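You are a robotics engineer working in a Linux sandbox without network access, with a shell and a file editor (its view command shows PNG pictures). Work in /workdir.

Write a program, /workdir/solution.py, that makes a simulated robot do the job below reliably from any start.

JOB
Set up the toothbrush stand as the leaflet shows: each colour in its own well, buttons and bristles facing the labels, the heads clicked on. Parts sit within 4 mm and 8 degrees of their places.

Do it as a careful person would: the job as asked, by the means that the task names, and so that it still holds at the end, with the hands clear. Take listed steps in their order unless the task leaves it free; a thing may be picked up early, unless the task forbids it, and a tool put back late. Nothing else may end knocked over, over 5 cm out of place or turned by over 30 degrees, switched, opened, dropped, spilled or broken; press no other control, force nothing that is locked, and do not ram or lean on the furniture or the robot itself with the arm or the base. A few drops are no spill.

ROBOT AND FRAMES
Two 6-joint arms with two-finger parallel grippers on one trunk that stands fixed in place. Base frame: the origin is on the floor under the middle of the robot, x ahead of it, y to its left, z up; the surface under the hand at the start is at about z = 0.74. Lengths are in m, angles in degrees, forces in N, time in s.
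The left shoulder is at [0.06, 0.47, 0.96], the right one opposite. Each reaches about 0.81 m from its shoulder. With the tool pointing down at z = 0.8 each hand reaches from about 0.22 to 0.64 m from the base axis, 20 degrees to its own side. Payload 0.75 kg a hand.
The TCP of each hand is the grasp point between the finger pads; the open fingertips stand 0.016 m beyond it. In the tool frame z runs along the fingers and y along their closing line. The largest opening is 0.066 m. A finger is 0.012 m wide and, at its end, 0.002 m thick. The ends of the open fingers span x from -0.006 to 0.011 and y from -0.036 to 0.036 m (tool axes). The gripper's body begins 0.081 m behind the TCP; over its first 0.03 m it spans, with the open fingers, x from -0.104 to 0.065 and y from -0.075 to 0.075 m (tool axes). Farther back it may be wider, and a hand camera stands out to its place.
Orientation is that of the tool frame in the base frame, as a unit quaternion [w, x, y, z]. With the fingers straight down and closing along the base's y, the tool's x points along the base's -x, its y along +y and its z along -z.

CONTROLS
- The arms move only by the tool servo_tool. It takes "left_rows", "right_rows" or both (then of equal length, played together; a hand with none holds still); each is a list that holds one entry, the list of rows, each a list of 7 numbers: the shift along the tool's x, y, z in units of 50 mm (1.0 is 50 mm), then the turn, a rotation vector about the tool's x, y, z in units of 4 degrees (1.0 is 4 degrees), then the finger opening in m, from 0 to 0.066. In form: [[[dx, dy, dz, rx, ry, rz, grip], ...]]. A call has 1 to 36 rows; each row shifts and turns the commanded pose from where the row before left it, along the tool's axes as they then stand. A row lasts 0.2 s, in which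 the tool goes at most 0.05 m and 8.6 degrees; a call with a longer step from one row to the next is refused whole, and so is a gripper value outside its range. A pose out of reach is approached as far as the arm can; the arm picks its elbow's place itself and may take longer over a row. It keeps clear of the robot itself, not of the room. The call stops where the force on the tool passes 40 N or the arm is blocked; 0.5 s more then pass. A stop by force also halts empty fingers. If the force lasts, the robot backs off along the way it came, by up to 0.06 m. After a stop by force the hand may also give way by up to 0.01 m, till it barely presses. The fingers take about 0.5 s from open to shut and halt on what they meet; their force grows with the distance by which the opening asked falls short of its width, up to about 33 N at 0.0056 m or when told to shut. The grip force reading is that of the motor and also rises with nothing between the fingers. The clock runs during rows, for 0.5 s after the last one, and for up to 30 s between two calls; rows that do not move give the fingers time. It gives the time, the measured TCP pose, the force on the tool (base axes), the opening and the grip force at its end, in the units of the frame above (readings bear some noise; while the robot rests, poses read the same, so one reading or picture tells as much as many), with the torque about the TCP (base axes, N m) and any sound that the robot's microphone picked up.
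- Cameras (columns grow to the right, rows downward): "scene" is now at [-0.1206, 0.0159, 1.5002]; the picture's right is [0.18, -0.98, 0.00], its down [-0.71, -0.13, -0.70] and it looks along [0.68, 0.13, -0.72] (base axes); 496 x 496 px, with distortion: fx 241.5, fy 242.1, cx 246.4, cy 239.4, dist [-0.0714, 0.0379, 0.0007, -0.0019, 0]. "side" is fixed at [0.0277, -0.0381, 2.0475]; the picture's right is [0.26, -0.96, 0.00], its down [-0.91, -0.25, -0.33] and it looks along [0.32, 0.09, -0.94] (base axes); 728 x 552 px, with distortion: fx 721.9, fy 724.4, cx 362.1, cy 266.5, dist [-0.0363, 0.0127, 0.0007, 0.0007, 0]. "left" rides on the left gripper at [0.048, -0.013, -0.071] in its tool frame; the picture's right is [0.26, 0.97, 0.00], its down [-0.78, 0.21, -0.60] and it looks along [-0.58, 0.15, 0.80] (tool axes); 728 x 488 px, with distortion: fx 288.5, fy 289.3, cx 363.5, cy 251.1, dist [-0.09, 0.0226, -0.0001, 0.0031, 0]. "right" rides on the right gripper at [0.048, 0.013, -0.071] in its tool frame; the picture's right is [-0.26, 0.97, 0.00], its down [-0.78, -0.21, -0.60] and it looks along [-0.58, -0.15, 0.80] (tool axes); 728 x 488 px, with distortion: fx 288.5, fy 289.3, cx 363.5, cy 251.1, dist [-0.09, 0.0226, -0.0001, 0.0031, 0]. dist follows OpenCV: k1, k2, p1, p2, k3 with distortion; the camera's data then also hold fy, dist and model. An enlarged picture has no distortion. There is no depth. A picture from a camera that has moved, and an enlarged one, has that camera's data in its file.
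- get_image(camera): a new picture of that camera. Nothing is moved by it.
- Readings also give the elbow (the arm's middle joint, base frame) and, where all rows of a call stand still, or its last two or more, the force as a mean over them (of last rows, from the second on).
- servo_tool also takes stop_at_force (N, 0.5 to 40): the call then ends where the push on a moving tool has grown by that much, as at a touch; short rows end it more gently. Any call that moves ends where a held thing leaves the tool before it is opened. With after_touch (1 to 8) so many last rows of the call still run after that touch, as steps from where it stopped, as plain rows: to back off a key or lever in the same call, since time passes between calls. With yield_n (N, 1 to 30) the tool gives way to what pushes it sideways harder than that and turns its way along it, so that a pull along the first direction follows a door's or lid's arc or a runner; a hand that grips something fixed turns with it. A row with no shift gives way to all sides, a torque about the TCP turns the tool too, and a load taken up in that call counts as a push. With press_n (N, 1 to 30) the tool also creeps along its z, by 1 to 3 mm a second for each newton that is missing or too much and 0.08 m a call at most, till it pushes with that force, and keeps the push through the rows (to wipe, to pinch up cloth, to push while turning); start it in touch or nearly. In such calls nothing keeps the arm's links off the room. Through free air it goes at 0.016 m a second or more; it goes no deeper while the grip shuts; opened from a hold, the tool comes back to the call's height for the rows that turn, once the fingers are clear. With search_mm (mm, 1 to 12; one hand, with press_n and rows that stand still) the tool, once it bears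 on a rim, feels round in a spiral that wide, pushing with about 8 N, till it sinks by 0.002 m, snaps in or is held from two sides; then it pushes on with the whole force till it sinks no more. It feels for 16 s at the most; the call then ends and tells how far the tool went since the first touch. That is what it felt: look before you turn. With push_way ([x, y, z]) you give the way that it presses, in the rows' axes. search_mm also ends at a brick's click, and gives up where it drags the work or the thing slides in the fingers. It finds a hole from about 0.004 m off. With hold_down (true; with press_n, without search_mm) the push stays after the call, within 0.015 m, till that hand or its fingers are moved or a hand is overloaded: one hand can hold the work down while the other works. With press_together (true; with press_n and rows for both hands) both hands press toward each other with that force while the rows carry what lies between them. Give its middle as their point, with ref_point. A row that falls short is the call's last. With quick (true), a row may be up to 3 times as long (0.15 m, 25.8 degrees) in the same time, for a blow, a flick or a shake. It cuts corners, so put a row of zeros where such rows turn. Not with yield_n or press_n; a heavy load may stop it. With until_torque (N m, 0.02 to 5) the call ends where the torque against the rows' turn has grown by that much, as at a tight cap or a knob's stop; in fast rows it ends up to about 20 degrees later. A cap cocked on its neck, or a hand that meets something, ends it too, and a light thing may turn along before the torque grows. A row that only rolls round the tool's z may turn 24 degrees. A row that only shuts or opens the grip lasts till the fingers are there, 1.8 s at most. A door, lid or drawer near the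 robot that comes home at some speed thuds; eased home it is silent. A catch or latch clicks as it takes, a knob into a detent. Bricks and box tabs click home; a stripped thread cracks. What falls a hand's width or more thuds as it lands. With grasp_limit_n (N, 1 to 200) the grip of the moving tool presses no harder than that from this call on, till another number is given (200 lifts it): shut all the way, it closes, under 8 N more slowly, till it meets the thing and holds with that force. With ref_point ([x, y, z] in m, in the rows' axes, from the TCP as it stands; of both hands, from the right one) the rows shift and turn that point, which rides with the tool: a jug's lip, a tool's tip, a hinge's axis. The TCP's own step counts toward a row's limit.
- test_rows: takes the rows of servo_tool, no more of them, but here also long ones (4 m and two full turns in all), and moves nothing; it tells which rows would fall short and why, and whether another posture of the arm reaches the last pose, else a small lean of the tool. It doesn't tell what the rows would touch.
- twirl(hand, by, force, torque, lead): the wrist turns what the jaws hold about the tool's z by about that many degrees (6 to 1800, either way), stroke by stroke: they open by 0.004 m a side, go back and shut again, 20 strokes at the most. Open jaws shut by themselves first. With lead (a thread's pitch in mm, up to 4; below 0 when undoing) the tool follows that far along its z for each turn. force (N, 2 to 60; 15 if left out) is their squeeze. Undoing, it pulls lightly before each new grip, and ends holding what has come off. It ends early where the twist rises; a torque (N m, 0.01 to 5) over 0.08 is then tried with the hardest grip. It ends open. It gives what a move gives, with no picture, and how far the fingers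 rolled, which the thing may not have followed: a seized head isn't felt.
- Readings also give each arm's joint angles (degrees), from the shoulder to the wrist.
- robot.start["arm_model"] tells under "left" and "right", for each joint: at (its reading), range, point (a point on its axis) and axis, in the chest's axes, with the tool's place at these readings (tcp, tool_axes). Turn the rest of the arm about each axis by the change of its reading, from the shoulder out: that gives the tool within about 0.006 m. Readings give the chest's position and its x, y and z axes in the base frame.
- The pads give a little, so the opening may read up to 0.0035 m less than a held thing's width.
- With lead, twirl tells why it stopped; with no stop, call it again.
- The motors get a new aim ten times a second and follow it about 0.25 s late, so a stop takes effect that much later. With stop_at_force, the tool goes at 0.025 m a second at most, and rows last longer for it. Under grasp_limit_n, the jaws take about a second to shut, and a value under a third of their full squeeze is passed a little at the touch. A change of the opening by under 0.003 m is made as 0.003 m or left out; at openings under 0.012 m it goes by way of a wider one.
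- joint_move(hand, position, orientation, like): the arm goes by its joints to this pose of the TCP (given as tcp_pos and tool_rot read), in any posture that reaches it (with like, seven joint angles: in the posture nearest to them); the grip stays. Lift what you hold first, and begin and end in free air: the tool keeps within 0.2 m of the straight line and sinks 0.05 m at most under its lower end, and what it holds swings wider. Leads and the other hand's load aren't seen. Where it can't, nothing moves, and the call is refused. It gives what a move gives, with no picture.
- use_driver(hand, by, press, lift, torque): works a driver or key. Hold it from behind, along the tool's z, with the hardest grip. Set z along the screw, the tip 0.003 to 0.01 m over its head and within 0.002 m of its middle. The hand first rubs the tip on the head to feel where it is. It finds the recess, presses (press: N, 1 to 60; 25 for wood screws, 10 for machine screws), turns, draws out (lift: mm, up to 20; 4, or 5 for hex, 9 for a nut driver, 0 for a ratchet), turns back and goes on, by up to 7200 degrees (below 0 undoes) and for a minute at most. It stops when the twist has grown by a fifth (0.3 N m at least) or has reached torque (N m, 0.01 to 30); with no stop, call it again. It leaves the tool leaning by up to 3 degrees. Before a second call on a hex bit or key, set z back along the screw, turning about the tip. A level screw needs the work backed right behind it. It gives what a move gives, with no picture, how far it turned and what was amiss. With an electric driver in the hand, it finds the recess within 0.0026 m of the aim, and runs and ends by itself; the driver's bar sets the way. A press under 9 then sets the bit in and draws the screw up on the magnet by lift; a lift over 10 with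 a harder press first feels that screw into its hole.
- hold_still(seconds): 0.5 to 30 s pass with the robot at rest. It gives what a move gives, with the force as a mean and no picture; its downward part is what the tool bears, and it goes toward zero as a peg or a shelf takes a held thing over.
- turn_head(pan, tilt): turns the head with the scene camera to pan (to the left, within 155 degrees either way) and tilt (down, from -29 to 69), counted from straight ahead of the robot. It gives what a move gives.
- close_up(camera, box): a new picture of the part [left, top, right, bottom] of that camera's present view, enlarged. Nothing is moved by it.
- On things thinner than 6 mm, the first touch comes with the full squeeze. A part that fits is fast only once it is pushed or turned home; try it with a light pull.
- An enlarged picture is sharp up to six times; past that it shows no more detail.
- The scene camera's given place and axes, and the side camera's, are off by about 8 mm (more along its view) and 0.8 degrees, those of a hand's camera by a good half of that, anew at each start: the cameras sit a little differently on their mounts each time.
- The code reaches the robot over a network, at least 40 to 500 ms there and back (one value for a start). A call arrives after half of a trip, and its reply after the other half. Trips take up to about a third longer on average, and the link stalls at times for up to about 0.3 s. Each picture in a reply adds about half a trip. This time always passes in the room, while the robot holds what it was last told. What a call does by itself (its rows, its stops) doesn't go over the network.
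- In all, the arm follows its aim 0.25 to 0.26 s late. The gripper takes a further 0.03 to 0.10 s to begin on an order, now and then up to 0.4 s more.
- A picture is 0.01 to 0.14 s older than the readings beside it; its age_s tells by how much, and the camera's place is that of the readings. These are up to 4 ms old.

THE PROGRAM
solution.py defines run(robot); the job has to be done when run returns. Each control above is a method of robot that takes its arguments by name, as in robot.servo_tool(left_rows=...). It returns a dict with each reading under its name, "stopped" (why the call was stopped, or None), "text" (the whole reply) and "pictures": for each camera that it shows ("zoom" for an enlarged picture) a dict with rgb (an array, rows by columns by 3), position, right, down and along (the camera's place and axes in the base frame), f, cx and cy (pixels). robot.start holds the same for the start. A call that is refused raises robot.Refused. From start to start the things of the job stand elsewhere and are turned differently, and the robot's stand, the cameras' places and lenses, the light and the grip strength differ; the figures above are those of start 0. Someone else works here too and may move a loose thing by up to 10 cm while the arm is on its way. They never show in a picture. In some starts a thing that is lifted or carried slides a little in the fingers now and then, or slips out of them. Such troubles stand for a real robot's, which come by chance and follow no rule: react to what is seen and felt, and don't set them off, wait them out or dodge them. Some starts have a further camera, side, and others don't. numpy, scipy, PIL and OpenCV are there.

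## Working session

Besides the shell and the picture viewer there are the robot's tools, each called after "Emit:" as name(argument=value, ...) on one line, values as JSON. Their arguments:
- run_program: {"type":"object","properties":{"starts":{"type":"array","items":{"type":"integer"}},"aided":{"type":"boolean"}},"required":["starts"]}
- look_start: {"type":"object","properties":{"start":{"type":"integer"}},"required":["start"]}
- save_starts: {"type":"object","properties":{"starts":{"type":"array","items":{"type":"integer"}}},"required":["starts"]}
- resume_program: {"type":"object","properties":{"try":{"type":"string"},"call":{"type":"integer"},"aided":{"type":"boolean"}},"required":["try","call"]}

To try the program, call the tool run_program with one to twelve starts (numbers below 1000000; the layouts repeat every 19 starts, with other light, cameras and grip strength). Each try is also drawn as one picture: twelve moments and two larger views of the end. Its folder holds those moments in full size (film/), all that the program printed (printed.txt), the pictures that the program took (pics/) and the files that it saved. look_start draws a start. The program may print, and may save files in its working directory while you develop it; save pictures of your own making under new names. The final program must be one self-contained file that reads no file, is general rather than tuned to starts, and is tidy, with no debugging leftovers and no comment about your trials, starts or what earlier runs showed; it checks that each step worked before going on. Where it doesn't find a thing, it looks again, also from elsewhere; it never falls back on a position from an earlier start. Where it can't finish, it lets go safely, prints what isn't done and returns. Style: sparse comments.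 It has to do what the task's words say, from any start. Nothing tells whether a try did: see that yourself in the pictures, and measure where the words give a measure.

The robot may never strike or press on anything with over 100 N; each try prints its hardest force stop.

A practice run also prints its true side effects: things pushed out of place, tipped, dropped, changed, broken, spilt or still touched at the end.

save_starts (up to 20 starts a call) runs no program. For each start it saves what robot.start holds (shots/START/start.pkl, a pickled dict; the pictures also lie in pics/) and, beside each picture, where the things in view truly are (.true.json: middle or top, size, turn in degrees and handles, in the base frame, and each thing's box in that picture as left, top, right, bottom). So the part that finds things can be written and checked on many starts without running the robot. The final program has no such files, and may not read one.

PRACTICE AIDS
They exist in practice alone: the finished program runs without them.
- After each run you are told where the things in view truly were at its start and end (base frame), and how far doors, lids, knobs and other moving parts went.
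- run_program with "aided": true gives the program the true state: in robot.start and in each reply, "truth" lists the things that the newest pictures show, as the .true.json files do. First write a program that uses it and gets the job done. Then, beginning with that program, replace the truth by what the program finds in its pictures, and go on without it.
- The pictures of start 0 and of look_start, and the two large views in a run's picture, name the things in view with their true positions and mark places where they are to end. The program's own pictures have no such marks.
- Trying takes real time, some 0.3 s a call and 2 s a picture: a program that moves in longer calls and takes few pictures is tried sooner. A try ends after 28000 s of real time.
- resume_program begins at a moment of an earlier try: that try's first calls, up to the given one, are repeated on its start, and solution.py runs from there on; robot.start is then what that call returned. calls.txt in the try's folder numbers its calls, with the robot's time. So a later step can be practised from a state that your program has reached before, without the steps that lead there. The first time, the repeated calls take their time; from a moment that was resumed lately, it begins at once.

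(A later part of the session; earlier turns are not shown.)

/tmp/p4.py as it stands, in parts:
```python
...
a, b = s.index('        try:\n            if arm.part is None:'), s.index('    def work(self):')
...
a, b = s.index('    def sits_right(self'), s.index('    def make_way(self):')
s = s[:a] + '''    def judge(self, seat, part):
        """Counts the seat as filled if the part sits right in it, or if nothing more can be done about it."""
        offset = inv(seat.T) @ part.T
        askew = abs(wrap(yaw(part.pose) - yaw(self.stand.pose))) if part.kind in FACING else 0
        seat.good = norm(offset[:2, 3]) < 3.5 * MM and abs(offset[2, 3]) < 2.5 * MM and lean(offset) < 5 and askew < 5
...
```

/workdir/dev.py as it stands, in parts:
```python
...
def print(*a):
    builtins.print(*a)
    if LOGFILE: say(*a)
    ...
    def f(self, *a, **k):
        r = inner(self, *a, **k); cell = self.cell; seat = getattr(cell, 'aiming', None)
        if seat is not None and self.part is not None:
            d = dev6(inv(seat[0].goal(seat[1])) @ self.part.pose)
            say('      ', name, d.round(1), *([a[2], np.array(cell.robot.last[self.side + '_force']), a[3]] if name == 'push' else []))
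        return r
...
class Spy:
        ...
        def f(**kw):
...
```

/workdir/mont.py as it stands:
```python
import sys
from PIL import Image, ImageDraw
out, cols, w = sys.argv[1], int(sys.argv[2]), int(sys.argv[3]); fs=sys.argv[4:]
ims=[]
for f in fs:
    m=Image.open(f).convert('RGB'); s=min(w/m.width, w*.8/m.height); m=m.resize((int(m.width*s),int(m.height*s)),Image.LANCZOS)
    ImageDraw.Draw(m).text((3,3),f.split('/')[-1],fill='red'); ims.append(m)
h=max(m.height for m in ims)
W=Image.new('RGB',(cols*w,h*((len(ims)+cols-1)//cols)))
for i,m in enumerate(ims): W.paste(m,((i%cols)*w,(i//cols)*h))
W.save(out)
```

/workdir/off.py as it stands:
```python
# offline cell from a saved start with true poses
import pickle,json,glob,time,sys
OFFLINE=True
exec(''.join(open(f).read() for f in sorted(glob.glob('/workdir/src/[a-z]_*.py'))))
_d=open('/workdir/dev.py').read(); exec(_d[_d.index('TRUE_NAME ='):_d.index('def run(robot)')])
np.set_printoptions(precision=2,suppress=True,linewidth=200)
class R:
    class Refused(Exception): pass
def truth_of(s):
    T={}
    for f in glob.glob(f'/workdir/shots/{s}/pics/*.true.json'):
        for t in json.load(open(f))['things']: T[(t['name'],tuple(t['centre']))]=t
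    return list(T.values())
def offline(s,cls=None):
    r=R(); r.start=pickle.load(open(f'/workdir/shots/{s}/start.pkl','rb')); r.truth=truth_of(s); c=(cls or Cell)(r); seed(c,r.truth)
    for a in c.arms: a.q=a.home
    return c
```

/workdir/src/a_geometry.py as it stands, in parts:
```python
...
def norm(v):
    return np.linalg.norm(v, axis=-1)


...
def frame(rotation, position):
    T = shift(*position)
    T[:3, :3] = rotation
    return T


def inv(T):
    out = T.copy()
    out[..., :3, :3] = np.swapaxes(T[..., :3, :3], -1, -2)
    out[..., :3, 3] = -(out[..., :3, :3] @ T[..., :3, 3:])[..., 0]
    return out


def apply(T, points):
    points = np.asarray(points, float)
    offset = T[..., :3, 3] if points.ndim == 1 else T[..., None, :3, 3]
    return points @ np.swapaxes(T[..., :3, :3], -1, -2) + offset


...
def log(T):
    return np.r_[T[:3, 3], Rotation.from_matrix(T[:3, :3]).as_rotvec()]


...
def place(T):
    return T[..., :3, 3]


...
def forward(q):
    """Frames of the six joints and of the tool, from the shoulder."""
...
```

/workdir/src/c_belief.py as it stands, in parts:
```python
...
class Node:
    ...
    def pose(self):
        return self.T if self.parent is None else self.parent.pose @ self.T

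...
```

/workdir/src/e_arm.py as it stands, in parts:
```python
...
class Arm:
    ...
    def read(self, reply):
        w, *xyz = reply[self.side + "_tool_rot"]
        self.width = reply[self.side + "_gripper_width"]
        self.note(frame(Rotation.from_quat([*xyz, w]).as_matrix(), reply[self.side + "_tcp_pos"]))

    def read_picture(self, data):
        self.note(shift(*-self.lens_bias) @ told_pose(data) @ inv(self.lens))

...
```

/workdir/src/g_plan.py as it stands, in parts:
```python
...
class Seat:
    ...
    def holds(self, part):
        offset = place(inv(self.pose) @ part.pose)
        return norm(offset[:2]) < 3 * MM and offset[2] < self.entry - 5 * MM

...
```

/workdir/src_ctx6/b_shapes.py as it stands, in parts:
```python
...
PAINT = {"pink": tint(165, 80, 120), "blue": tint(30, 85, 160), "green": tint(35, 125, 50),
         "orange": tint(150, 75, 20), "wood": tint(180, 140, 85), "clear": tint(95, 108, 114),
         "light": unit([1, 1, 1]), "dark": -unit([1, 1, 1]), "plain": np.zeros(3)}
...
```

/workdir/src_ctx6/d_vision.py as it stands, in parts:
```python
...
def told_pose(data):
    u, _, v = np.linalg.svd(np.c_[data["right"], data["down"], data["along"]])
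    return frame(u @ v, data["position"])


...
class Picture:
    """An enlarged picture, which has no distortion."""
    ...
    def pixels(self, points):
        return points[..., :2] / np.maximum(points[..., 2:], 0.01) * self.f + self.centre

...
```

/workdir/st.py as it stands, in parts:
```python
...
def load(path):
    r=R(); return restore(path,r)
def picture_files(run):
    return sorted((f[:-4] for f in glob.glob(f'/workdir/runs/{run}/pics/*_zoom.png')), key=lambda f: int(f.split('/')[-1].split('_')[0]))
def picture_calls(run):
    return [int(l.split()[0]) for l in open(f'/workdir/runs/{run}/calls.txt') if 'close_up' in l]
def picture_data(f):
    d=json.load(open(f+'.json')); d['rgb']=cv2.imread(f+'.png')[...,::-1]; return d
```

View /tmp/m.jpg

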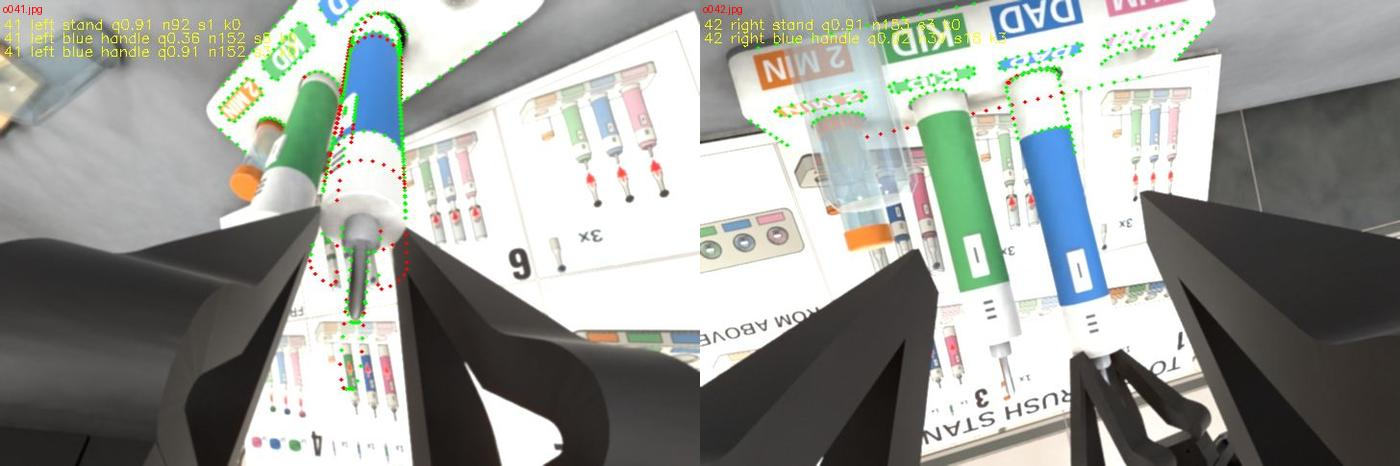

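```bash
cd /workdir && cat st.py | head -30; cat > /tmp/q.py <<'EOF'
exec(open('st.py').read())
import pickle
tr=pickle.load(open('runs/027_start49/trace.pkl','rb'))
np.set_printoptions(precision=2,suppress=True,linewidth=200)
pc=picture_calls('027_start49') if False else None
for t in tr:
    if 515<=t['n']<=545 and t['side']=='right':
        print(t['n'],round(t['t'],1),t['by'][:3],'q',t['q'],'err',t['q']-t['want'],'F',t['force'],'w',t['width'])
EOF
python3 /tmp/q.py | cut -c1-230; sed -n '528,540p' runs/027_start49/calls.txt | tr '\n' ';'
```

```text
exec(open('/workdir/off.py').read())
_d=open('/workdir/dev.py').read(); exec(_d[_d.index('class Saver'):_d.index('class Spy')])
def load(path):
    r=R(); return restore(path,r)
def picture_files(run):
    return sorted((f[:-4] for f in glob.glob(f'/workdir/runs/{run}/pics/*_zoom.png')), key=lambda f: int(f.split('/')[-1].split('_')[0]))
def picture_calls(run):
    return [int(l.split()[0]) for l in open(f'/workdir/runs/{run}/calls.txt') if 'close_up' in l]
def picture_data(f):
    d=json.load(open(f+'.json')); d['rgb']=cv2.imread(f+'.png')[...,::-1]; return d
518 886.7 ['send', 'follow', 'line'] q [ 58.    47.87  49.91  27.78  33.94 -33.97] err [-0.07  0.09 -0.16  0.08  0.4   0.01] F [-2.2, -4.8, 4.2] w 0.012
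519 887.6 ['jump', 'creep', 'f'] q [ 58.    47.97  50.16  28.32  33.24 -34.61] err [-0.07  0.1  -0.18  0.34  0.02 -0.29] F [5.1, 5.3, 4.5] w 0.012
520 888.5 ['jump', 'creep', 'f'] q [ 58.01  47.98  50.27  28.57  32.92 -34.88] err [-0.06  0.02 -0.33  0.31  0.01 -0.22] F [3.9, 5.1, 6.3] w 0.012
521 889.3 ['jump', 'creep', 'f'] q [ 58.06  48.02  50.9   28.29  32.47 -34.99] err [-0.01 -0.04  0.04 -0.27 -0.12  0.01] F [-4.5, -6.8, 1.0] w 0.012
522 890.4 ['send', 'settle', 'f'] q [ 58.17  48.02  51.01  28.23  32.33 -34.9 ] err [ 0.1  -0.03  0.16 -0.33 -0.26  0.11] F [3.8, 5.9, 5.9] w 0.012
523 891.3 ['jump', 'creep', 'f'] q [ 58.16  48.11  50.99  28.67  32.27 -35.21] err [ 0.09 -0.03 -0.08 -0.14 -0.06  0.09] F [5.0, 6.7, 5.9] w 0.012
524 892.2 ['jump', 'creep', 'f'] q [ 58.17  48.12  51.31  29.12  31.97 -35.63] err [ 0.1  -0.11  0.03  0.05 -0.09 -0.04] F [5.2, 6.1, 6.4] w 0.012
525 893.0 ['jump', 'creep', 'f'] q [ 58.18  48.09  51.78  29.43  31.52 -35.93] err [ 0.11 -0.24  0.3   0.1  -0.28 -0.03] F [4.6, 6.2, 6.2] w 0.012
526 893.9 ['jump', 'creep', 'f'] q [ 58.13  48.24  51.7   29.86  31.52 -36.44] err [ 0.06 -0.19  0.02  0.27 -0.02 -0.24] F [-0.4, -1.0, 5.3] w 0.012
527 895.4 ['send', 'follow', 'line'] q [ 58.1   48.42  52.2   30.48  31.   -37.24] err [ 0.03 -0.2   0.14  0.35 -0.03 -0.42] F [3.5, 6.7, 6.3] w 0.012
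529 897.7 ['send', 'follow', 'line'] q [ 58.17  47.98  48.43  26.91  34.48 -32.96] err [-0.19 -0.37  0.43  0.14 -0.16 -0.04] F [-1.3, -3.1, -9.8] w 0.012
532 900.5 ['send', 'follow', 'line'] q [ 58.84  47.51  50.05  23.39  31.8  -26.91] err [-0.04 -0.22  0.04 -0.02  0.05 -0.02] F [15.5, 22.4, -1.8] w 0.012
533 901.5 ['jump', 'creep', 'f'] q [ 58.91  47.71  50.02  23.11  31.72 -26.54] err [ 0.03 -0.11 -0.27 -0.55  0.3   0.66] F [3.8, 5.7, 6.4] w 0.012
534 902.3 ['jump', 'creep', 'f'] q [ 58.92  47.99  50.37  23.61  31.06 -27.27] err [ 0.03  0.07 -0.18 -0.32 -0.03  0.24] F [4.0, 6.0, 6.8] w 0.012
535 903.2 ['jump', 'creep', 'f'] q [ 58.99  47.95  50.78  23.43  30.69 -27.04] err [ 0.1  -0.07 -0.03 -0.77 -0.07  0.78] F [4.1, 6.2, 6.2] w 0.012
536 904.1 ['jump', 'creep', 'f'] q [ 58.95  48.03  51.25  25.4   30.28 -29.14] err [ 0.07 -0.07  0.23  0.97 -0.2  -1.04] F [4.8, 6.3, 5.9] w 0.012
537 905.0 ['jump', 'creep', 'f'] q [ 58.93  48.11  51.47  25.86  30.12 -29.53] err [ 0.05 -0.09  0.23  1.19 -0.09 -1.16] F [3.8, 6.3, 5.5] w 0.012
538 905.8 ['jump', 'creep', 'f'] q [ 58.96  48.02  52.06  26.14  29.5  -29.81] err [ 0.09 -0.27  0.61  1.23 -0.43 -1.17] F [3.6, 6.3, 5.9] w 0.012
539 906.7 ['jump', 'creep', 'f'] q [ 58.97  48.09  51.96  26.09  29.42 -29.79] err [ 0.09 -0.3   0.32  0.93 -0.24 -0.86] F [5.0, 7.6, 7.5] w 0.012
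540 908.4 ['send', 'follow', 'line'] q [ 58.98  47.55  49.48  23.71  32.13 -27.05] err [ 0.    0.23 -0.53 -0.23  0.26  0.28] F [-2.7, -4.8, -8.5] w 0.012
543 910.8 ['send', 'follow', 'line'] q [ 58.91  47.5   49.97  24.23  32.19 -28.08] err [ 0.09 -0.1  -0.22  0.41  0.18 -0.32] F [17.4, 27.4, 0.5] w 0.012
544 911.7 ['jump', 'creep', 'f'] q [ 58.82  47.44  51.01  24.63  31.17 -28.53] err [ 0.   -0.25  0.56  0.54 -0.5  -0.46] F [3.7, 5.7, 6.0] w 0.012
545 912.5 ['jump', 'creep', 'f'] q [ 58.77  47.91  51.06  25.18  31.01 -29.24] err [-0.04  0.12  0.34  0.82 -0.33 -0.86] F [-0.8, -1.3, 4.9] w 0.012
528 895.6 s close_up;529 897.7 s servo_tool;530 897.8 s close_up;531 898.2 s close_up;532 900.5 s servo_tool;533 901.5 s joint_move;534 902.3 s joint_move;535 903.2 s joint_move;536 904.1 s joint_move;537 905.0 s joint_move;538 905.8 s joint_move;539 906.7 s joint_move;540 908.4 s servo_tool;
```

```bash
cd /workdir && cat > /tmp/q.py <<'EOF'
exec(open('st.py').read())
import pickle
run='027_start49'
tr=pickle.load(open(f'runs/{run}/trace.pkl','rb'))
np.set_printoptions(precision=2,suppress=True,linewidth=200)
c=load(sorted(glob.glob(f'runs/{run}/state*.pkl'))[5])
pf=picture_files(run); pc=picture_calls(run); print(len(pf),len(pc),pf[:3],pf[-2:])
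import re
for k in (108,110,111,113,115,116):
    n=pc[k]; f=[f for f in pf if int(f.split('/')[-1].split('_')[0])==k+1]
    if not f: print('no file',k); continue
    d=json.load(open(f[0]+'.json')); arm=c.arms[1]; arm.read_picture(d)
    t=[t for t in tr if t['n']<n and t['side']=='right'][-1]
    print(k,n,d.get('camera'),arm.q-t['q'],(place(forward(arm.q)[-1])-place(forward(t['q'])[-1]))*1e3)
EOF
python3 /tmp/q.py; ls runs/027_start49/pics | head -5; ls runs/027_start49/pics | wc -l
```

```text
312 312 ['/workdir/runs/027_start49/pics/010_zoom', '/workdir/runs/027_start49/pics/011_zoom', '/workdir/runs/027_start49/pics/012_zoom'] ['/workdir/runs/027_start49/pics/1632_zoom', '/workdir/runs/027_start49/pics/1633_zoom']
no file 108
110 528 None [  66.02  -12.59  -40.89 -127.42   74.71 -110.64] [-391.46 -202.37  412.13]
no file 111
no file 113
no file 115
no file 116
000_left.json
000_left.png
000_right.json
000_right.png
000_scene.json
632
```

```bash
cd /workdir && sed -i 's/f=\[f for f in pf if int(f.split(.\/.)\[-1\].split(._.)\[0\])==k+1\]/f=[pf[k]]/' /tmp/q.py && python3 /tmp/q.py
```

```text
312 312 ['/workdir/runs/027_start49/pics/010_zoom', '/workdir/runs/027_start49/pics/011_zoom', '/workdir/runs/027_start49/pics/012_zoom'] ['/workdir/runs/027_start49/pics/1632_zoom', '/workdir/runs/027_start49/pics/1633_zoom']
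108 514 None [ 0.29  0.77 -2.02 -1.19  1.03  1.41] [-0.98  3.86  2.83]
110 528 None [ 0.26  0.74 -1.93 -1.3   0.95  1.49] [-0.6   3.85  2.6 ]
111 530 None [ 0.26  0.9  -2.24 -1.05  1.1   1.3 ] [-0.71  4.1   2.96]
113 541 None [ 0.27  0.94 -2.38 -1.17  1.28  1.34] [-0.74  4.24  3.1 ]
115 552 None [ 0.28  0.74 -2.03 -1.52  1.06  1.78] [-0.57  3.91  3.02]
116 554 None [ 0.26  0.91 -2.22 -1.1   1.1   1.33] [-0.49  3.91  2.6 ]
```

```bash
cd /workdir && cat runs/027_start49/pics/000_right.json | tr -d ' \n' | cut -c1-600; echo; cat runs/027_start49/pics/010_zoom.json | tr -d ' \n' | cut -c1-500; echo; cat > lb.py <<'EOF'
exec(open('st.py').read())
import pickle
np.set_printoptions(precision=2,suppress=True,linewidth=200)
for run in sorted(os.path.basename(d) for d in glob.glob(f'runs/{sys.argv[1]}_start*')):
    tr=pickle.load(open(f'runs/{run}/trace.pkl','rb'))
    c=load(sorted(glob.glob(f'runs/{run}/state*.pkl'))[0])
    pf=picture_files(run); pc=picture_calls(run); D={'left':[],'right':[]}
    for f,n in zip(pf,pc):
        T=told_pose(json.load(open(f+'.json')))
        for arm in c.arms:
            t=[t for t in tr if t['n']<n and t['side']==arm.side]
            if not t: continue
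            A=arm.mount@forward(t[-1]['q'])[-1]
            if norm(place(A@arm.lens-T))<.02: D[arm.side].append((A,T))
    for arm in c.arms:
        A,T=map(np.array,zip(*D[arm.side]))
        old=(place(T@inv(arm.lens))-arm.lens_bias-place(A))*1e3
        M=np.concatenate([A[:,:3,:3],np.broadcast_to(np.eye(3),(len(A),3,3))],2).reshape(-1,6); y=(place(T)-place(A)).ravel()
        x=np.linalg.lstsq(M,y,rcond=None)[0]; r=(M@x-y).reshape(-1,3)*1e3
        rot=np.degrees([log(inv(a@arm.lens)@t)[3:] for a,t in zip(A,T)])
        print(run[4:],arm.side[0],len(A),'old rms',np.sqrt((old**2).mean(0)),'mount',(x[:3]-place(arm.lens))*1e3,'world',x[3:]*1e3,'res',r.std(0),'rot',rot.mean(0),rot.std(0).max().round(2))
EOF
sed -i '1a import os' lb.py; python3 lb.py 027
```

```text
{"position":[0.2272,-0.0885,1.1435],"right":[0.2548,0.9669,-0.0131],"down":[0.7794,-0.1973,0.5947],"along":[0.5724,-0.1617,-0.8039],"f":288.5,"cx":363.5,"cy":251.1,"fy":289.3,"dist":[-0.09,0.0226,-0.0001,0.0031,0],"model":"radial","age_s":0.031}

{"position":[-0.1203,0.028,1.5058],"right":[0.3079,-0.9514,0.0],"down":[-0.6406,-0.2073,-0.7394],"along":[0.7035,0.2276,-0.6733],"f":312.5,"cx":195.3,"cy":184.7,"age_s":0.024}

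start39 l 78 old rms [0.49 0.35 0.79] mount [-0.04 -0.04 -0.04] world [ 0.46 -0.16 -0.27] res [0.4  0.31 0.67] rot [0.01 0.   0.02] 0.09
start39 r 55 old rms [0.36 0.49 1.39] mount [ 0.35  0.01 -0.18] world [-0.33  1.08 -0.93] res [0.27 0.49 1.05] rot [ 0.04  0.06 -0.03] 0.14
start42 l 81 old rms [0.28 0.21 1.11] mount [-0.01 -0.02 -0.38] world [-0.58  0.51 -0.59] res [0.31 0.23 0.88] rot [ 0.02 -0.06 -0.  ] 0.1
start42 r 52 old rms [0.39 0.66 1.96] mount [ 0.88 -0.03  0.06] world [ 0.48 -0.57 -0.93] res [0.46 0.49 1.57] rot [ 0.07 -0.   -0.  ] 0.16
start43 l 99 old rms [0.27 0.29 0.2 ] mount [ 0.08 -0.04  0.16] world [ 0.18 -0.56  0.13] res [0.16 0.25 0.14] rot [ 0.03 -0.06  0.1 ] 0.08
start43 r 53 old rms [0.42 0.52 2.06] mount [ 0.23 -0.05 -0.11] world [ 0.11  1.33 -1.35] res [0.4  0.54 1.64] rot [-0.04 -0.02  0.01] 0.16
start44 l 83 old rms [0.18 0.16 0.55] mount [-0.   -0.06 -0.13] world [-0.05 -0.55 -0.23] res [0.18 0.16 0.48] rot [ 0.   -0.   -0.06] 0.07
start44 r 48 old rms [0.39 0.55 2.65] mount [0.95 0.04 0.14] world [ 0.72  1.24 -1.  ] res [0.39 0.55 1.84] rot [0.13 0.04 0.07] 0.16
start45 l 90 old rms [0.33 0.25 0.37] mount [-0.14 -0.02 -0.02] world [-0.67  0.03 -0.2 ] res [0.25 0.23 0.31] rot [ 0.04 -0.06  0.05] 0.06
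start45 r 50 old rms [0.6  0.57 4.08] mount [ 1.09 -0.   -0.27] world [ 0.83  0.6  -2.09] res [0.52 0.59 2.97] rot [ 0.16 -0.05  0.01] 0.24
start47 l 99 old rms [0.27 0.38 0.8 ] mount [-0.12 -0.04 -0.43] world [-0.65  0.13 -0.62] res [0.25 0.26 0.56] rot [-0.01  0.04  0.06] 0.09
start47 r 60 old rms [0.57 0.57 2.71] mount [ 0.16  0.18 -0.53] world [ 0.68 -0.16 -2.13] res [0.46 0.51 1.98] rot [0.08 0.02 0.02] 0.16
start48 l 85 old rms [0.19 0.15 0.27] mount [-0.13 -0.04  0.  ] world [-0.44  0.72 -0.13] res [0.18 0.16 0.25] rot [-0.07 -0.   -0.03] 0.06
start48 r 48 old rms [0.73 0.46 2.55] mount [ 0.49  0.1  -0.88] world [-0.02 -0.1  -2.13] res [0.5  0.45 1.79] rot [ 0.15  0.03 -0.07] 0.2
start49 l 135 old rms [0.49 0.48 1.94] mount [0.33 0.08 0.04] world [-0.47 -0.67 -0.82] res [0.49 0.51 1.51] rot [ 0.06 -0.02 -0.02] 0.15
start49 r 125 old rms [2.12 3.14 3.53] mount [-1.82 -0.41  3.23] world [ 1.    0.24 -0.41] res [0.43 0.53 1.04] rot [ 0.02  0.05 -0.02] 0.1
start50 l 85 old rms [0.41 0.24 0.62] mount [ 0.21 -0.06  0.33] world [0.53 0.21 0.21] res [0.24 0.18 0.54] rot [ 0.05 -0.02 -0.01] 0.1
start50 r 50 old rms [0.38 0.54 2.04] mount [-0.33  0.09 -0.78] world [-0.85  0.49 -2.17] res [0.36 0.49 1.62] rot [0.09 0.04 0.04] 0.17
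start51 l 89 old rms [0.24 0.23 0.5 ] mount [ 0.13 -0.08  0.31] world [-0.04  0.88  0.23] res [0.21 0.2  0.43] rot [-0.04 -0.    0.02] 0.07
start51 r 50 old rms [0.53 0.68 2.67] mount [ 1.27 -0.15  0.44] world [-0.89 -0.28 -0.67] res [0.52 0.61 1.95] rot [ 0.06  0.04 -0.02] 0.18
start52 l 86 old rms [0.41 0.28 0.76] mount [ 0.01 -0.08 -0.14] world [-0.78  0.2  -0.33] res [0.37 0.26 0.62] rot [ 0.04  0.   -0.04] 0.09
start52 r 51 old rms [0.38 0.62 2.31] mount [ 0.45 -0.43 -0.32] world [ 0.41 -0.02 -1.74] res [0.48 0.63 1.78] rot [0.12 0.05 0.01] 0.16
start53 l 84 old rms [0.36 0.25 0.41] mount [0.12 0.07 0.17] world [-0.58  0.58  0.13] res [0.35 0.22 0.34] rot [ 0.09 -0.05  0.03] 0.08
start53 r 50 old rms [0.46 0.83 2.44] mount [ 0.52 -0.11  0.09] world [ 0.06 -0.64 -1.33] res [0.37 0.69 2.03] rot [0.08 0.02 0.07] 0.18
```

```bash
cd /workdir && cat > /tmp/q.py <<'EOF'
exec(open('st.py').read())
import pickle
np.set_printoptions(precision=1,suppress=True,linewidth=200)
run='027_start49'
tr=pickle.load(open(f'runs/{run}/trace.pkl','rb'))
c=load(sorted(glob.glob(f'runs/{run}/state*.pkl'))[0]); arm=c.arms[1]
print('bias',arm.lens_bias*1e3, c.arms[0].lens_bias*1e3)
pf=picture_files(run); pc=picture_calls(run); o=[]
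for k,(f,n) in enumerate(zip(pf,pc)):
    T=told_pose(json.load(open(f+'.json')))
    t=[t for t in tr if t['n']<n and t['side']==arm.side]
    if not t or n-t[-1]['n']>1: continue
    A=arm.mount@forward(t[-1]['q'])[-1]
    if norm(place(A@arm.lens-T))<.02 and k<180: o.append(f"{k}:{place(inv(A)@T-arm.lens)*1e3}")
print(' '.join(o))
for s in sorted(glob.glob('shots/*/start.pkl'),key=lambda s:int(s.split('/')[1])):
    d=pickle.load(open(s,'rb')); r=[]
    for a in c.arms:
        w,*xyz=d[a.side+'_tool_rot']; A=frame(Rotation.from_quat([*xyz,w]).as_matrix(),d[a.side+'_tcp_pos'])
        v=log(inv(A@a.lens)@told_pose(d['pictures'][a.side])); r.append(f'{norm(v[:3])*1e3:.1f}/{np.degrees(norm(v[3:])):.2f}')
    print(s.split('/')[1],*r,end=' | ')
print(d['left_tool_rot'],d['left_tcp_pos'],d['left_joint angles'])
EOF
python3 /tmp/q.py
```

```text
bias [ 3.1 -0.3 -3.6] [-0.6 -0.6 -0.2]
13:[-1.9 -1.3  3.4] 16:[-2.4 -0.6  4.3] 19:[-2.6 -1.   3.6] 25:[-2.1 -1.5  3.3] 37:[-1.9 -1.6  3.4] 46:[-2.7 -0.6  4.1] 57:[-2.1  0.3  4. ] 63:[-2.4 -0.7  4.3] 72:[-1.3 -1.4  3.7] 82:[-2.  -0.4  4.2] 92:[-2.1 -1.3  3.4] 101:[-1.8 -1.4  3.3] 106:[-1.9 -1.4  3.8] 107:[-1.6 -1.3  4. ] 108:[-1.8 -1.3  3.6] 110:[-1.6 -1.7  3.8] 111:[-1.9 -1.6  3.8] 113:[-2.2 -1.3  3.8] 115:[-2.1 -1.3  3.6] 116:[-1.7 -1.5  3.9] 118:[-1.9 -1.5  3.6] 121:[-2.  -1.4  3.4] 123:[-2.  -1.5  3.4] 125:[-2.  -1.5  3.4] 127:[-1.8 -1.3  3.4] 129:[-1.9 -1.5  3.6] 132:[-1.7  0.2  3.8] 134:[-1.9  0.3  4. ] 135:[-2.1  0.4  3.8] 137:[-1.7  0.1  4.3] 138:[-2.2  0.4  3.9] 144:[-2.3 -0.4  4.2] 149:[-2.  -1.5  3.9] 150:[-2.3 -1.7  3.7] 151:[-2.  -1.5  3.5] 153:[-2.4 -1.5  3.5] 155:[-1.9 -1.5  3.9] 157:[-2.  -1.5  3.8] 158:[-1.9 -1.6  3.7] 164:[-2.  -1.2  3.8] 176:[-1.9 -1.2  3.9] 177:[-1.9 -1.4  4.1] 178:[-2.1 -1.2  3.6]
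0 0.9/0.09 1.1/0.03 | 1 1.0/0.13 1.5/0.14 | 2 0.7/0.04 0.9/0.09 | 3 1.0/0.19 1.1/0.09 | 4 0.9/0.06 0.9/0.13 | 5 1.0/0.18 1.3/0.10 | 6 1.0/0.09 1.1/0.05 | 7 0.7/0.18 1.2/0.08 | 8 0.4/0.04 1.1/0.14 | 9 0.7/0.08 1.8/0.07 | 10 0.6/0.05 0.8/0.13 | 11 0.8/0.07 1.4/0.09 | 12 0.6/0.07 1.4/0.15 | 13 0.8/0.05 1.0/0.08 | 14 0.7/0.10 1.4/0.12 | 15 0.8/0.15 1.0/0.08 | 16 1.1/0.13 1.4/0.12 | 17 0.9/0.11 1.3/0.10 | 18 0.8/0.05 1.2/0.08 | [-0.004, 0.0, 1.0, 0.004] [0.3187, 0.1539, 1.0659] [50.7, 10.1, 0.0, 75.9, 0.1, 94.6, 50.6]
```

```bash
cd /workdir && cat > cr.py <<'EOF'
exec(open('st.py').read())
import pickle,os
np.set_printoptions(precision=1,suppress=True,linewidth=200)
def seqs(run,kind):
    tr=pickle.load(open(f'runs/{run}/trace.pkl','rb')); out=[]; cur=[]
    for t in tr:
        if t['part'] and kind in t['part'] and ('creep' in t['by'] or 'settle' in t['by'] or 'glide' in t['by']):
            if 'glide' in t['by'] and cur: out.append(cur); cur=[]
            A,B=forward(t['q'])[-1],forward(t['want'])[-1]
            drop={'handle':.132,'timer':.068,'hood':.066,'head':.01,'ring':0}[kind]
            p=apply(inv(B),place(B)-Z*drop); e=(apply(A,p)-apply(B,p))*1e3
            az=np.radians(t['q'][0]); e=np.array([e[0]*np.cos(az)+e[1]*np.sin(az),-e[0]*np.sin(az)+e[1]*np.cos(az),e[2]])
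            cur.append(('g' if 'glide' in t['by'] else 's' if 'settle' in t['by'] else 'c',e,t['q']-t['want'],t['n']))
    return out+[cur]
if __name__=='__main__':
  for run in sys.argv[2:]:
    for s in seqs(run,sys.argv[1]):
        print(run[9:],s[0][3],' '.join(f'{k}({e[0]:.1f},{e[1]:.1f},{e[2]:.1f})' for k,e,_,_ in s[-7:]))
EOF
python3 cr.py handle 027_start48 027_start44 027_start53
```

```text
48 111 s(-1.5,0.7,-1.5) s(-1.2,0.7,-1.4) s(-0.9,0.3,-1.3) c(-0.5,0.7,0.9) c(0.3,0.7,1.8) c(-0.0,0.5,2.4) c(0.4,0.9,2.9)
48 161 c(-0.2,-0.5,0.3) c(-0.8,-0.4,0.1) c(-0.0,-0.6,0.1) c(0.3,-0.3,-0.2) c(0.1,-0.2,0.5) c(0.6,-0.3,1.1) c(3.0,-0.2,3.1)
48 172 c(-0.9,-0.4,0.2) s(-0.9,-0.4,-0.4) s(-0.1,-0.1,-1.1) c(0.1,-0.0,0.0) c(0.3,0.1,0.6) c(0.5,0.1,0.9) c(2.3,-0.1,3.2)
48 185 s(-0.7,1.2,-1.4) s(-1.0,1.2,-2.0) s(-0.3,0.3,-1.0) c(1.9,0.2,1.4) c(0.6,-0.4,1.6) c(1.5,-0.5,2.5) c(2.5,0.0,4.2)
48 200 c(0.5,-0.2,1.4) c(0.7,0.9,0.7) c(0.5,0.0,0.9) c(-0.4,-0.7,-0.1) c(-0.7,-0.5,0.2) c(0.1,-0.4,1.3) c(2.6,-0.7,3.4)
48 211 c(0.3,-0.6,0.3) c(0.5,-0.4,0.5) c(-0.6,-0.6,-1.1) c(-1.3,-1.2,0.2) c(-0.8,-1.2,0.7) c(0.0,-0.4,1.2) c(0.4,-0.2,1.7)
48 256 s(0.5,0.9,-0.1) s(-0.2,1.0,-0.5) s(-0.3,0.4,-0.5) c(0.3,0.1,0.8) c(0.8,0.4,1.2) c(0.7,0.9,1.2) c(2.0,0.9,3.3)
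48 270 c(0.7,0.3,0.8) c(0.1,-0.2,-0.2) c(0.4,-0.3,0.3) c(-0.5,-0.5,0.5) c(-0.6,-0.1,0.2) c(0.0,-0.1,0.5) c(0.0,-0.1,0.6)
44 107 c(0.0,-1.4,-0.4) c(0.3,-0.1,0.3) c(0.0,0.0,0.5) c(0.1,0.3,-0.2) c(0.4,0.4,0.5) c(0.6,0.4,1.2) c(2.8,0.2,2.9)
44 118 c(-0.2,-0.2,-2.0) c(0.4,-0.4,-0.9) c(0.0,-0.4,-0.0) c(-0.1,-0.5,1.5) c(0.3,-0.3,1.7) c(0.5,-0.4,1.9) c(2.7,-0.7,3.8)
44 129 s(-1.9,-0.2,-0.9) s(-2.4,-0.1,-0.6) s(-0.3,-0.3,0.1) c(2.6,-0.2,2.3) c(3.0,-0.3,3.2) c(3.0,0.3,3.4) c(4.0,0.1,5.4)
44 147 c(1.3,0.5,0.7) c(0.4,-0.2,0.7) c(-0.1,0.2,0.4) c(0.3,-0.1,-0.2) c(-0.7,-0.0,-0.5) c(-0.2,-0.1,-0.1) c(-0.2,-0.3,0.7)
44 195 s(-1.6,0.7,-1.3) s(0.4,0.8,1.0) s(-0.6,0.7,-3.3) c(-0.7,0.6,-1.5) c(0.0,0.8,0.5) c(0.3,0.8,1.5) c(1.4,0.8,3.4)
44 246 s(-1.0,-1.3,-2.0) s(-1.5,-0.8,-2.1) s(-0.8,-1.0,-1.6) c(-0.1,0.0,0.7) c(0.8,-0.0,2.2) c(1.0,-0.3,2.8) c(1.0,0.1,3.5)
53 110 c(0.1,-1.0,0.2) c(0.6,-0.8,0.6) s(-0.0,-0.6,-0.3) c(-0.3,-0.6,0.1) c(-0.0,-0.9,0.7) c(0.6,-0.6,1.5) c(1.6,-0.4,3.3)
53 156 c(-0.7,0.7,-1.3) c(-0.7,0.9,-0.8) c(-0.5,0.5,-0.1) c(-0.3,-2.1,-0.5) c(0.1,-2.1,0.8) c(0.9,-1.1,2.1) c(2.6,-1.2,3.8)
53 169 s(0.1,1.3,-0.4) s(-0.9,-1.8,-1.8) s(-1.7,-0.5,-1.9) c(0.5,1.5,0.9) c(1.3,1.6,2.4) c(1.2,2.0,2.7) c(1.7,1.8,4.2)
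53 185 c(1.2,0.3,1.9) c(1.3,0.1,0.7) c(-0.3,0.5,-0.2) c(-1.1,-1.9,0.2) c(-0.1,-1.7,1.2) c(1.5,-1.0,2.7) c(3.3,-0.7,4.6)
53 196 c(0.5,-0.6,0.7) c(0.2,-0.4,-0.3) c(0.1,-0.3,0.2) c(-0.9,-0.1,-0.3) c(-0.4,-0.1,-0.1) c(0.5,-0.0,1.2) c(0.1,-0.0,0.8)
53 245 c(-1.5,-0.2,-1.2) c(-0.9,-0.3,-0.7) c(-0.6,0.1,0.1) c(-0.3,-0.1,0.7) c(0.2,0.3,0.6) c(-0.2,0.3,0.8) c(0.2,0.3,0.6)
```

```bash
cd /workdir && cat > /tmp/q.py <<'EOF'
import re,glob,numpy as np,collections
F=collections.defaultdict(list); M=[]
for d in sorted(glob.glob('runs/02[5-7]_start*')):
    first=True
    for l in open(d+'/log.txt'):
        if l.startswith('TAKE'): first=False
        m=re.match(r'\s+f (\d+) (\w+) (.*): q([\d.]+) .*true\[([^\]]*)\]',l)
        if m:
            e=np.array(m[5].split(),float); F[m[3].split()[-1]].append((float(m[4]),np.hypot(*e[:2]).round(),d[5:],m[2]))
        m=re.match(r'\s+m (\d+) (\w+) hood: (NO |UNSURE )?q([\d.]+) s\d+ n(\d+)( LOOSE\d)? d([\d.]+) true\[([^\]]*)\]',l)
        if m and first:
            e=np.array(m[8].split(),float); M.append((float(m[4]),int(m[5]),np.hypot(*e[:2]).round(),d[5:],m[1],m[6] or '',m[7]))
        if 'missing' in l and first and ' f ' in l and 'scene' in l: F['missing'].append((0,0,d[5:],l.split(':')[0].split()[-1]))
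for k,v in F.items():
    v.sort(); print(k,len(v),v[:6] if k!='missing' else [x[2:] for x in v],'| maxerr',max(v,key=lambda x:x[1]))
M.sort(); print(len(M)); print(M[:22]); print(np.percentile([m[0] for m in M],[10,25,50,75]))
EOF
python3 /tmp/q.py; python3 - <<'EOF'
import glob,cv2,numpy as np
fs=sorted(glob.glob('/workdir/runs/027_start49/pics/*_zoom.png'),key=lambda f:int(f.split('/')[-1].split('_')[0]))
print(fs[2],fs[7],fs[18])
EOF
cd runs/027_start49; python3 ../../mont.py /tmp/m.jpg 3 560 o002.jpg o007.jpg o018.jpg o171.jpg o174.jpg o015.jpg
```

```text
stand 17 [(0.99, np.float64(12.0), '025_start0', 'scene'), (0.99, np.float64(13.0), '027_start39', 'scene'), (0.99, np.float64(15.0), '027_start47', 'scene'), (1.0, np.float64(2.0), '026_start2', 'scene'), (1.0, np.float64(2.0), '027_start48', 'scene'), (1.0, np.float64(5.0), '027_start42', 'scene')] | maxerr (1.0, np.float64(17.0), '026_start8', 'scene')
handle 51 [(0.8, np.float64(11.0), '027_start44', 'scene'), (0.89, np.float64(10.0), '026_start3', 'left'), (0.89, np.float64(15.0), '026_start16', 'scene'), (0.9, np.float64(3.0), '027_start52', 'scene'), (0.9, np.float64(4.0), '027_start42', 'scene'), (0.9, np.float64(8.0), '027_start51', 'scene')] | maxerr (0.93, np.float64(18.0), '026_start8', 'scene')
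timer 17 [(0.8, np.float64(3.0), '027_start42', 'scene'), (0.8, np.float64(9.0), '027_start50', 'scene'), (0.82, np.float64(14.0), '026_start8', 'scene'), (0.84, np.float64(4.0), '026_start3', 'scene'), (0.85, np.float64(6.0), '026_start16', 'left'), (0.85, np.float64(10.0), '027_start45', 'scene')] | maxerr (0.94, np.float64(15.0), '025_start0', 'scene')
ring 54 [(0.74, np.float64(8.0), '027_start50', 'scene'), (0.85, np.float64(3.0), '027_start50', 'scene'), (0.87, np.float64(6.0), '026_start2', 'scene'), (0.89, np.float64(5.0), '026_start2', 'scene'), (0.89, np.float64(7.0), '027_start50', 'scene'), (0.9, np.float64(10.0), '027_start45', 'left')] | maxerr (1.0, np.float64(18.0), '027_start47', 'scene')
hood 52 [(0.71, np.float64(2.0), '027_start50', 'scene'), (0.73, np.float64(19.0), '027_start44', 'scene'), (0.75, np.float64(8.0), '027_start52', 'scene'), (0.75, np.float64(10.0), '027_start45', 'scene'), (0.76, np.float64(5.0), '027_start52', 'scene'), (0.76, np.float64(17.0), '025_start0', 'scene')] | maxerr (0.76, np.float64(74.0), '027_start49', 'scene')
missing 6 [('026_start16', 'timer'), ('026_start3', 'handle'), ('027_start44', 'ring'), ('027_start45', 'ring'), ('027_start47', 'hood'), ('027_start52', 'ring')] | maxerr (0, 0, '026_start16', 'timer')
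205
[(0.38, 84, np.float64(23.0), '027_start49', '7', '', '0.0'), (0.5, 32, np.float64(16.0), '027_start51', '10', '', '0.0'), (0.5, 84, np.float64(7.0), '027_start52', '12', '', '0.0'), (0.53, 17, np.float64(3.0), '026_start3', '11', '', '0.0'), (0.57, 82, np.float64(9.0), '027_start45', '12', '', '0.0'), (0.58, 84, np.float64(4.0), '027_start47', '18', '', '0.0'), (0.59, 76, np.float64(29.0), '027_start49', '12', '', '0.0'), (0.6, 81, np.float64(3.0), '027_start42', '12', '', '0.2'), (0.61, 84, np.float64(9.0), '027_start45', '20', '', '0.1'), (0.62, 40, np.float64(5.0), '027_start50', '18', '', '0.3'), (0.62, 48, np.float64(26.0), '027_start49', '10', '', '0.9'), (0.62, 58, np.float64(13.0), '025_start0', '9', '', '0.5'), (0.62, 82, np.float64(5.0), '027_start47', '12', '', '0.4'), (0.63, 84, np.float64(4.0), '027_start47', '20', '', '0.1'), (0.64, 14, np.float64(8.0), '027_start50', '15', ' LOOSE1', '1.1'), (0.64, 84, np.float64(2.0), '026_start16', '18', '', '0.0'), (0.64, 84, np.float64(4.0), '027_start47', '20', '', '0.1'), (0.65, 80, np.float64(7.0), '027_start43', '21', '', '0.1'), (0.65, 84, np.float64(5.0), '026_start3', '7', '', '2.7'), (0.67, 79, np.float64(5.0), '027_start51', '18', '', '0.7'), (0.67, 82, np.float64(10.0), '027_start45', '12', '', '0.4'), (0.67, 84, np.float64(4.0), '027_start47', '15', '', '0.2')]
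[0.67 0.73 0.82 0.89]
/workdir/runs/027_start49/pics/012_zoom.png /workdir/runs/027_start49/pics/021_zoom.png /workdir/runs/027_start49/pics/047_zoom.png
```

View /tmp/m.jpg

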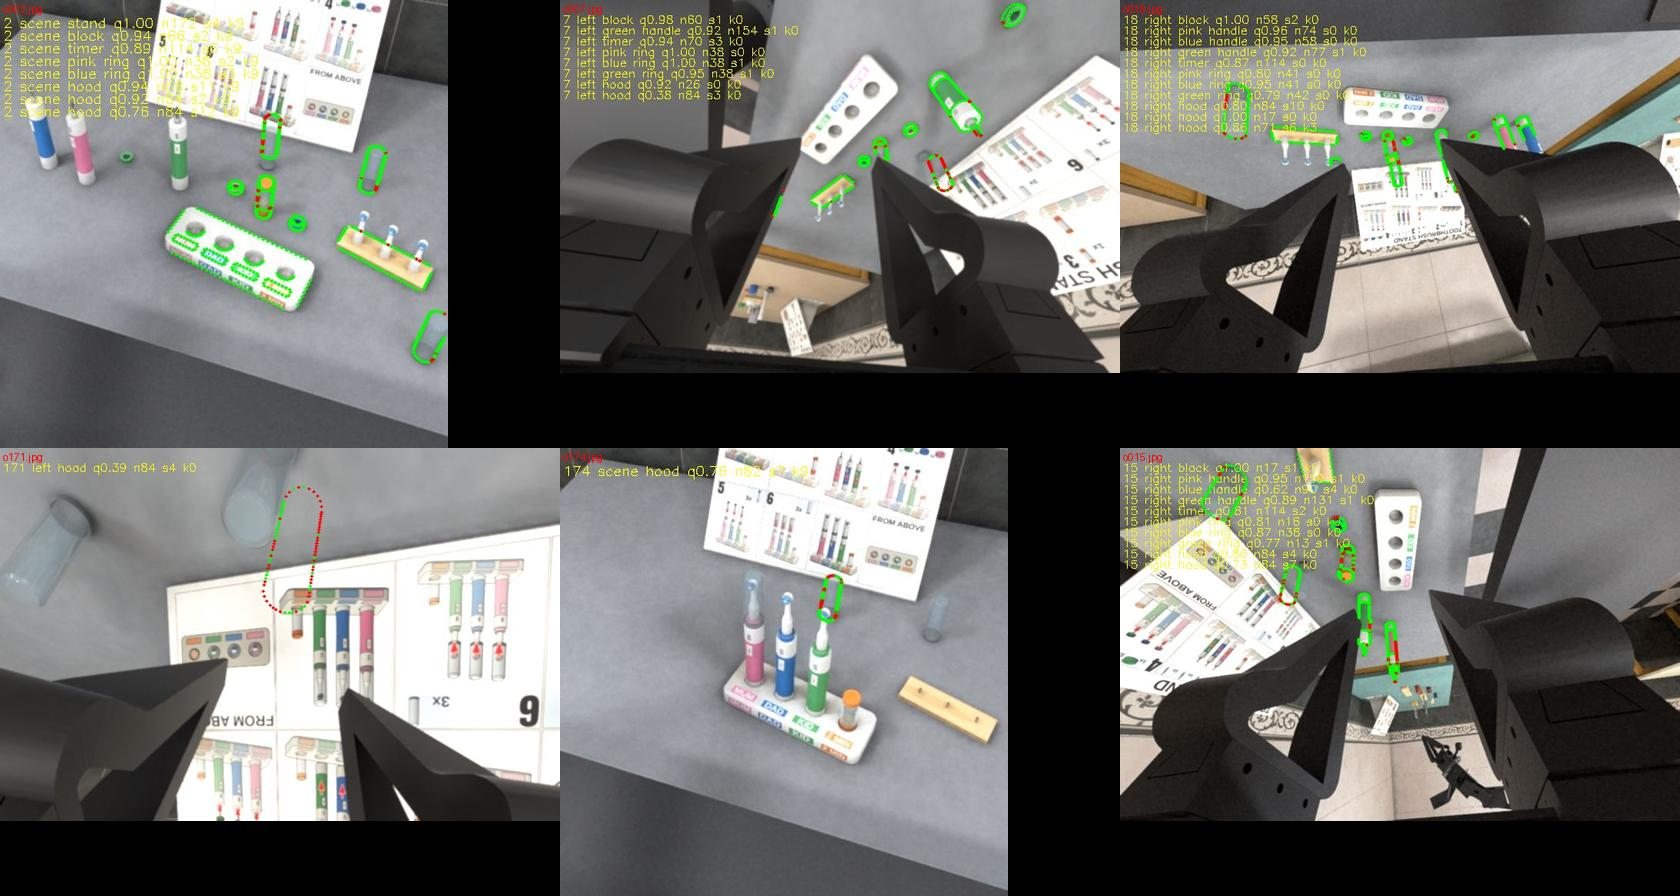

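```bash
cd /workdir && cat > /tmp/q.py <<'EOF'
exec(open('st.py').read())
tiles=[]
for run,ks in (('027_start49',(2,7)),('027_start44',(2,)),('027_start50',(2,)),('027_start52',(2,12)),('027_start45',(2,)),('027_start47',(2,))):
    c=load(sorted(glob.glob(f'runs/{run}/state*.pkl'))[0]); pf=picture_files(run)
    for k in ks:
        d=picture_data(pf[k]); T=told_pose(d)
        cam=min([c.camera]+[a.camera for a in c.arms],key=lambda m: 0 if (m is c.camera)==(k<5) and (k<5 or m.name=='left') else 1)
        p=Picture(cam,d); V=inv(cam.pose if cam is c.camera else T)
        hs=[h for h in c.hoods if p.holds(p.pixels(apply(V@h.pose,Z*.045)))]
        h=max(hs,key=lambda h:h.pose[0,3]); u,v=p.pixels(apply(V@h.pose,Z*.045)).astype(int)
        im=np.pad(p.image,((60,60),(60,60),(0,0)))[v:v+120,u:u+120]
        t=im@PAINT['clear']; t=(t-np.median(t))*8+100
        tiles.append(np.vstack([cv2.resize(np.clip(im,0,255).astype(np.uint8),None,fx=1.7,fy=1.7),cv2.resize(np.clip(np.dstack([t]*3),0,255).astype(np.uint8),None,fx=1.7,fy=1.7)]))
cv2.imwrite('/tmp/m.png',np.hstack(tiles)[...,::-1])
EOF
python3 /tmp/q.py
```

```text
(no output)
```

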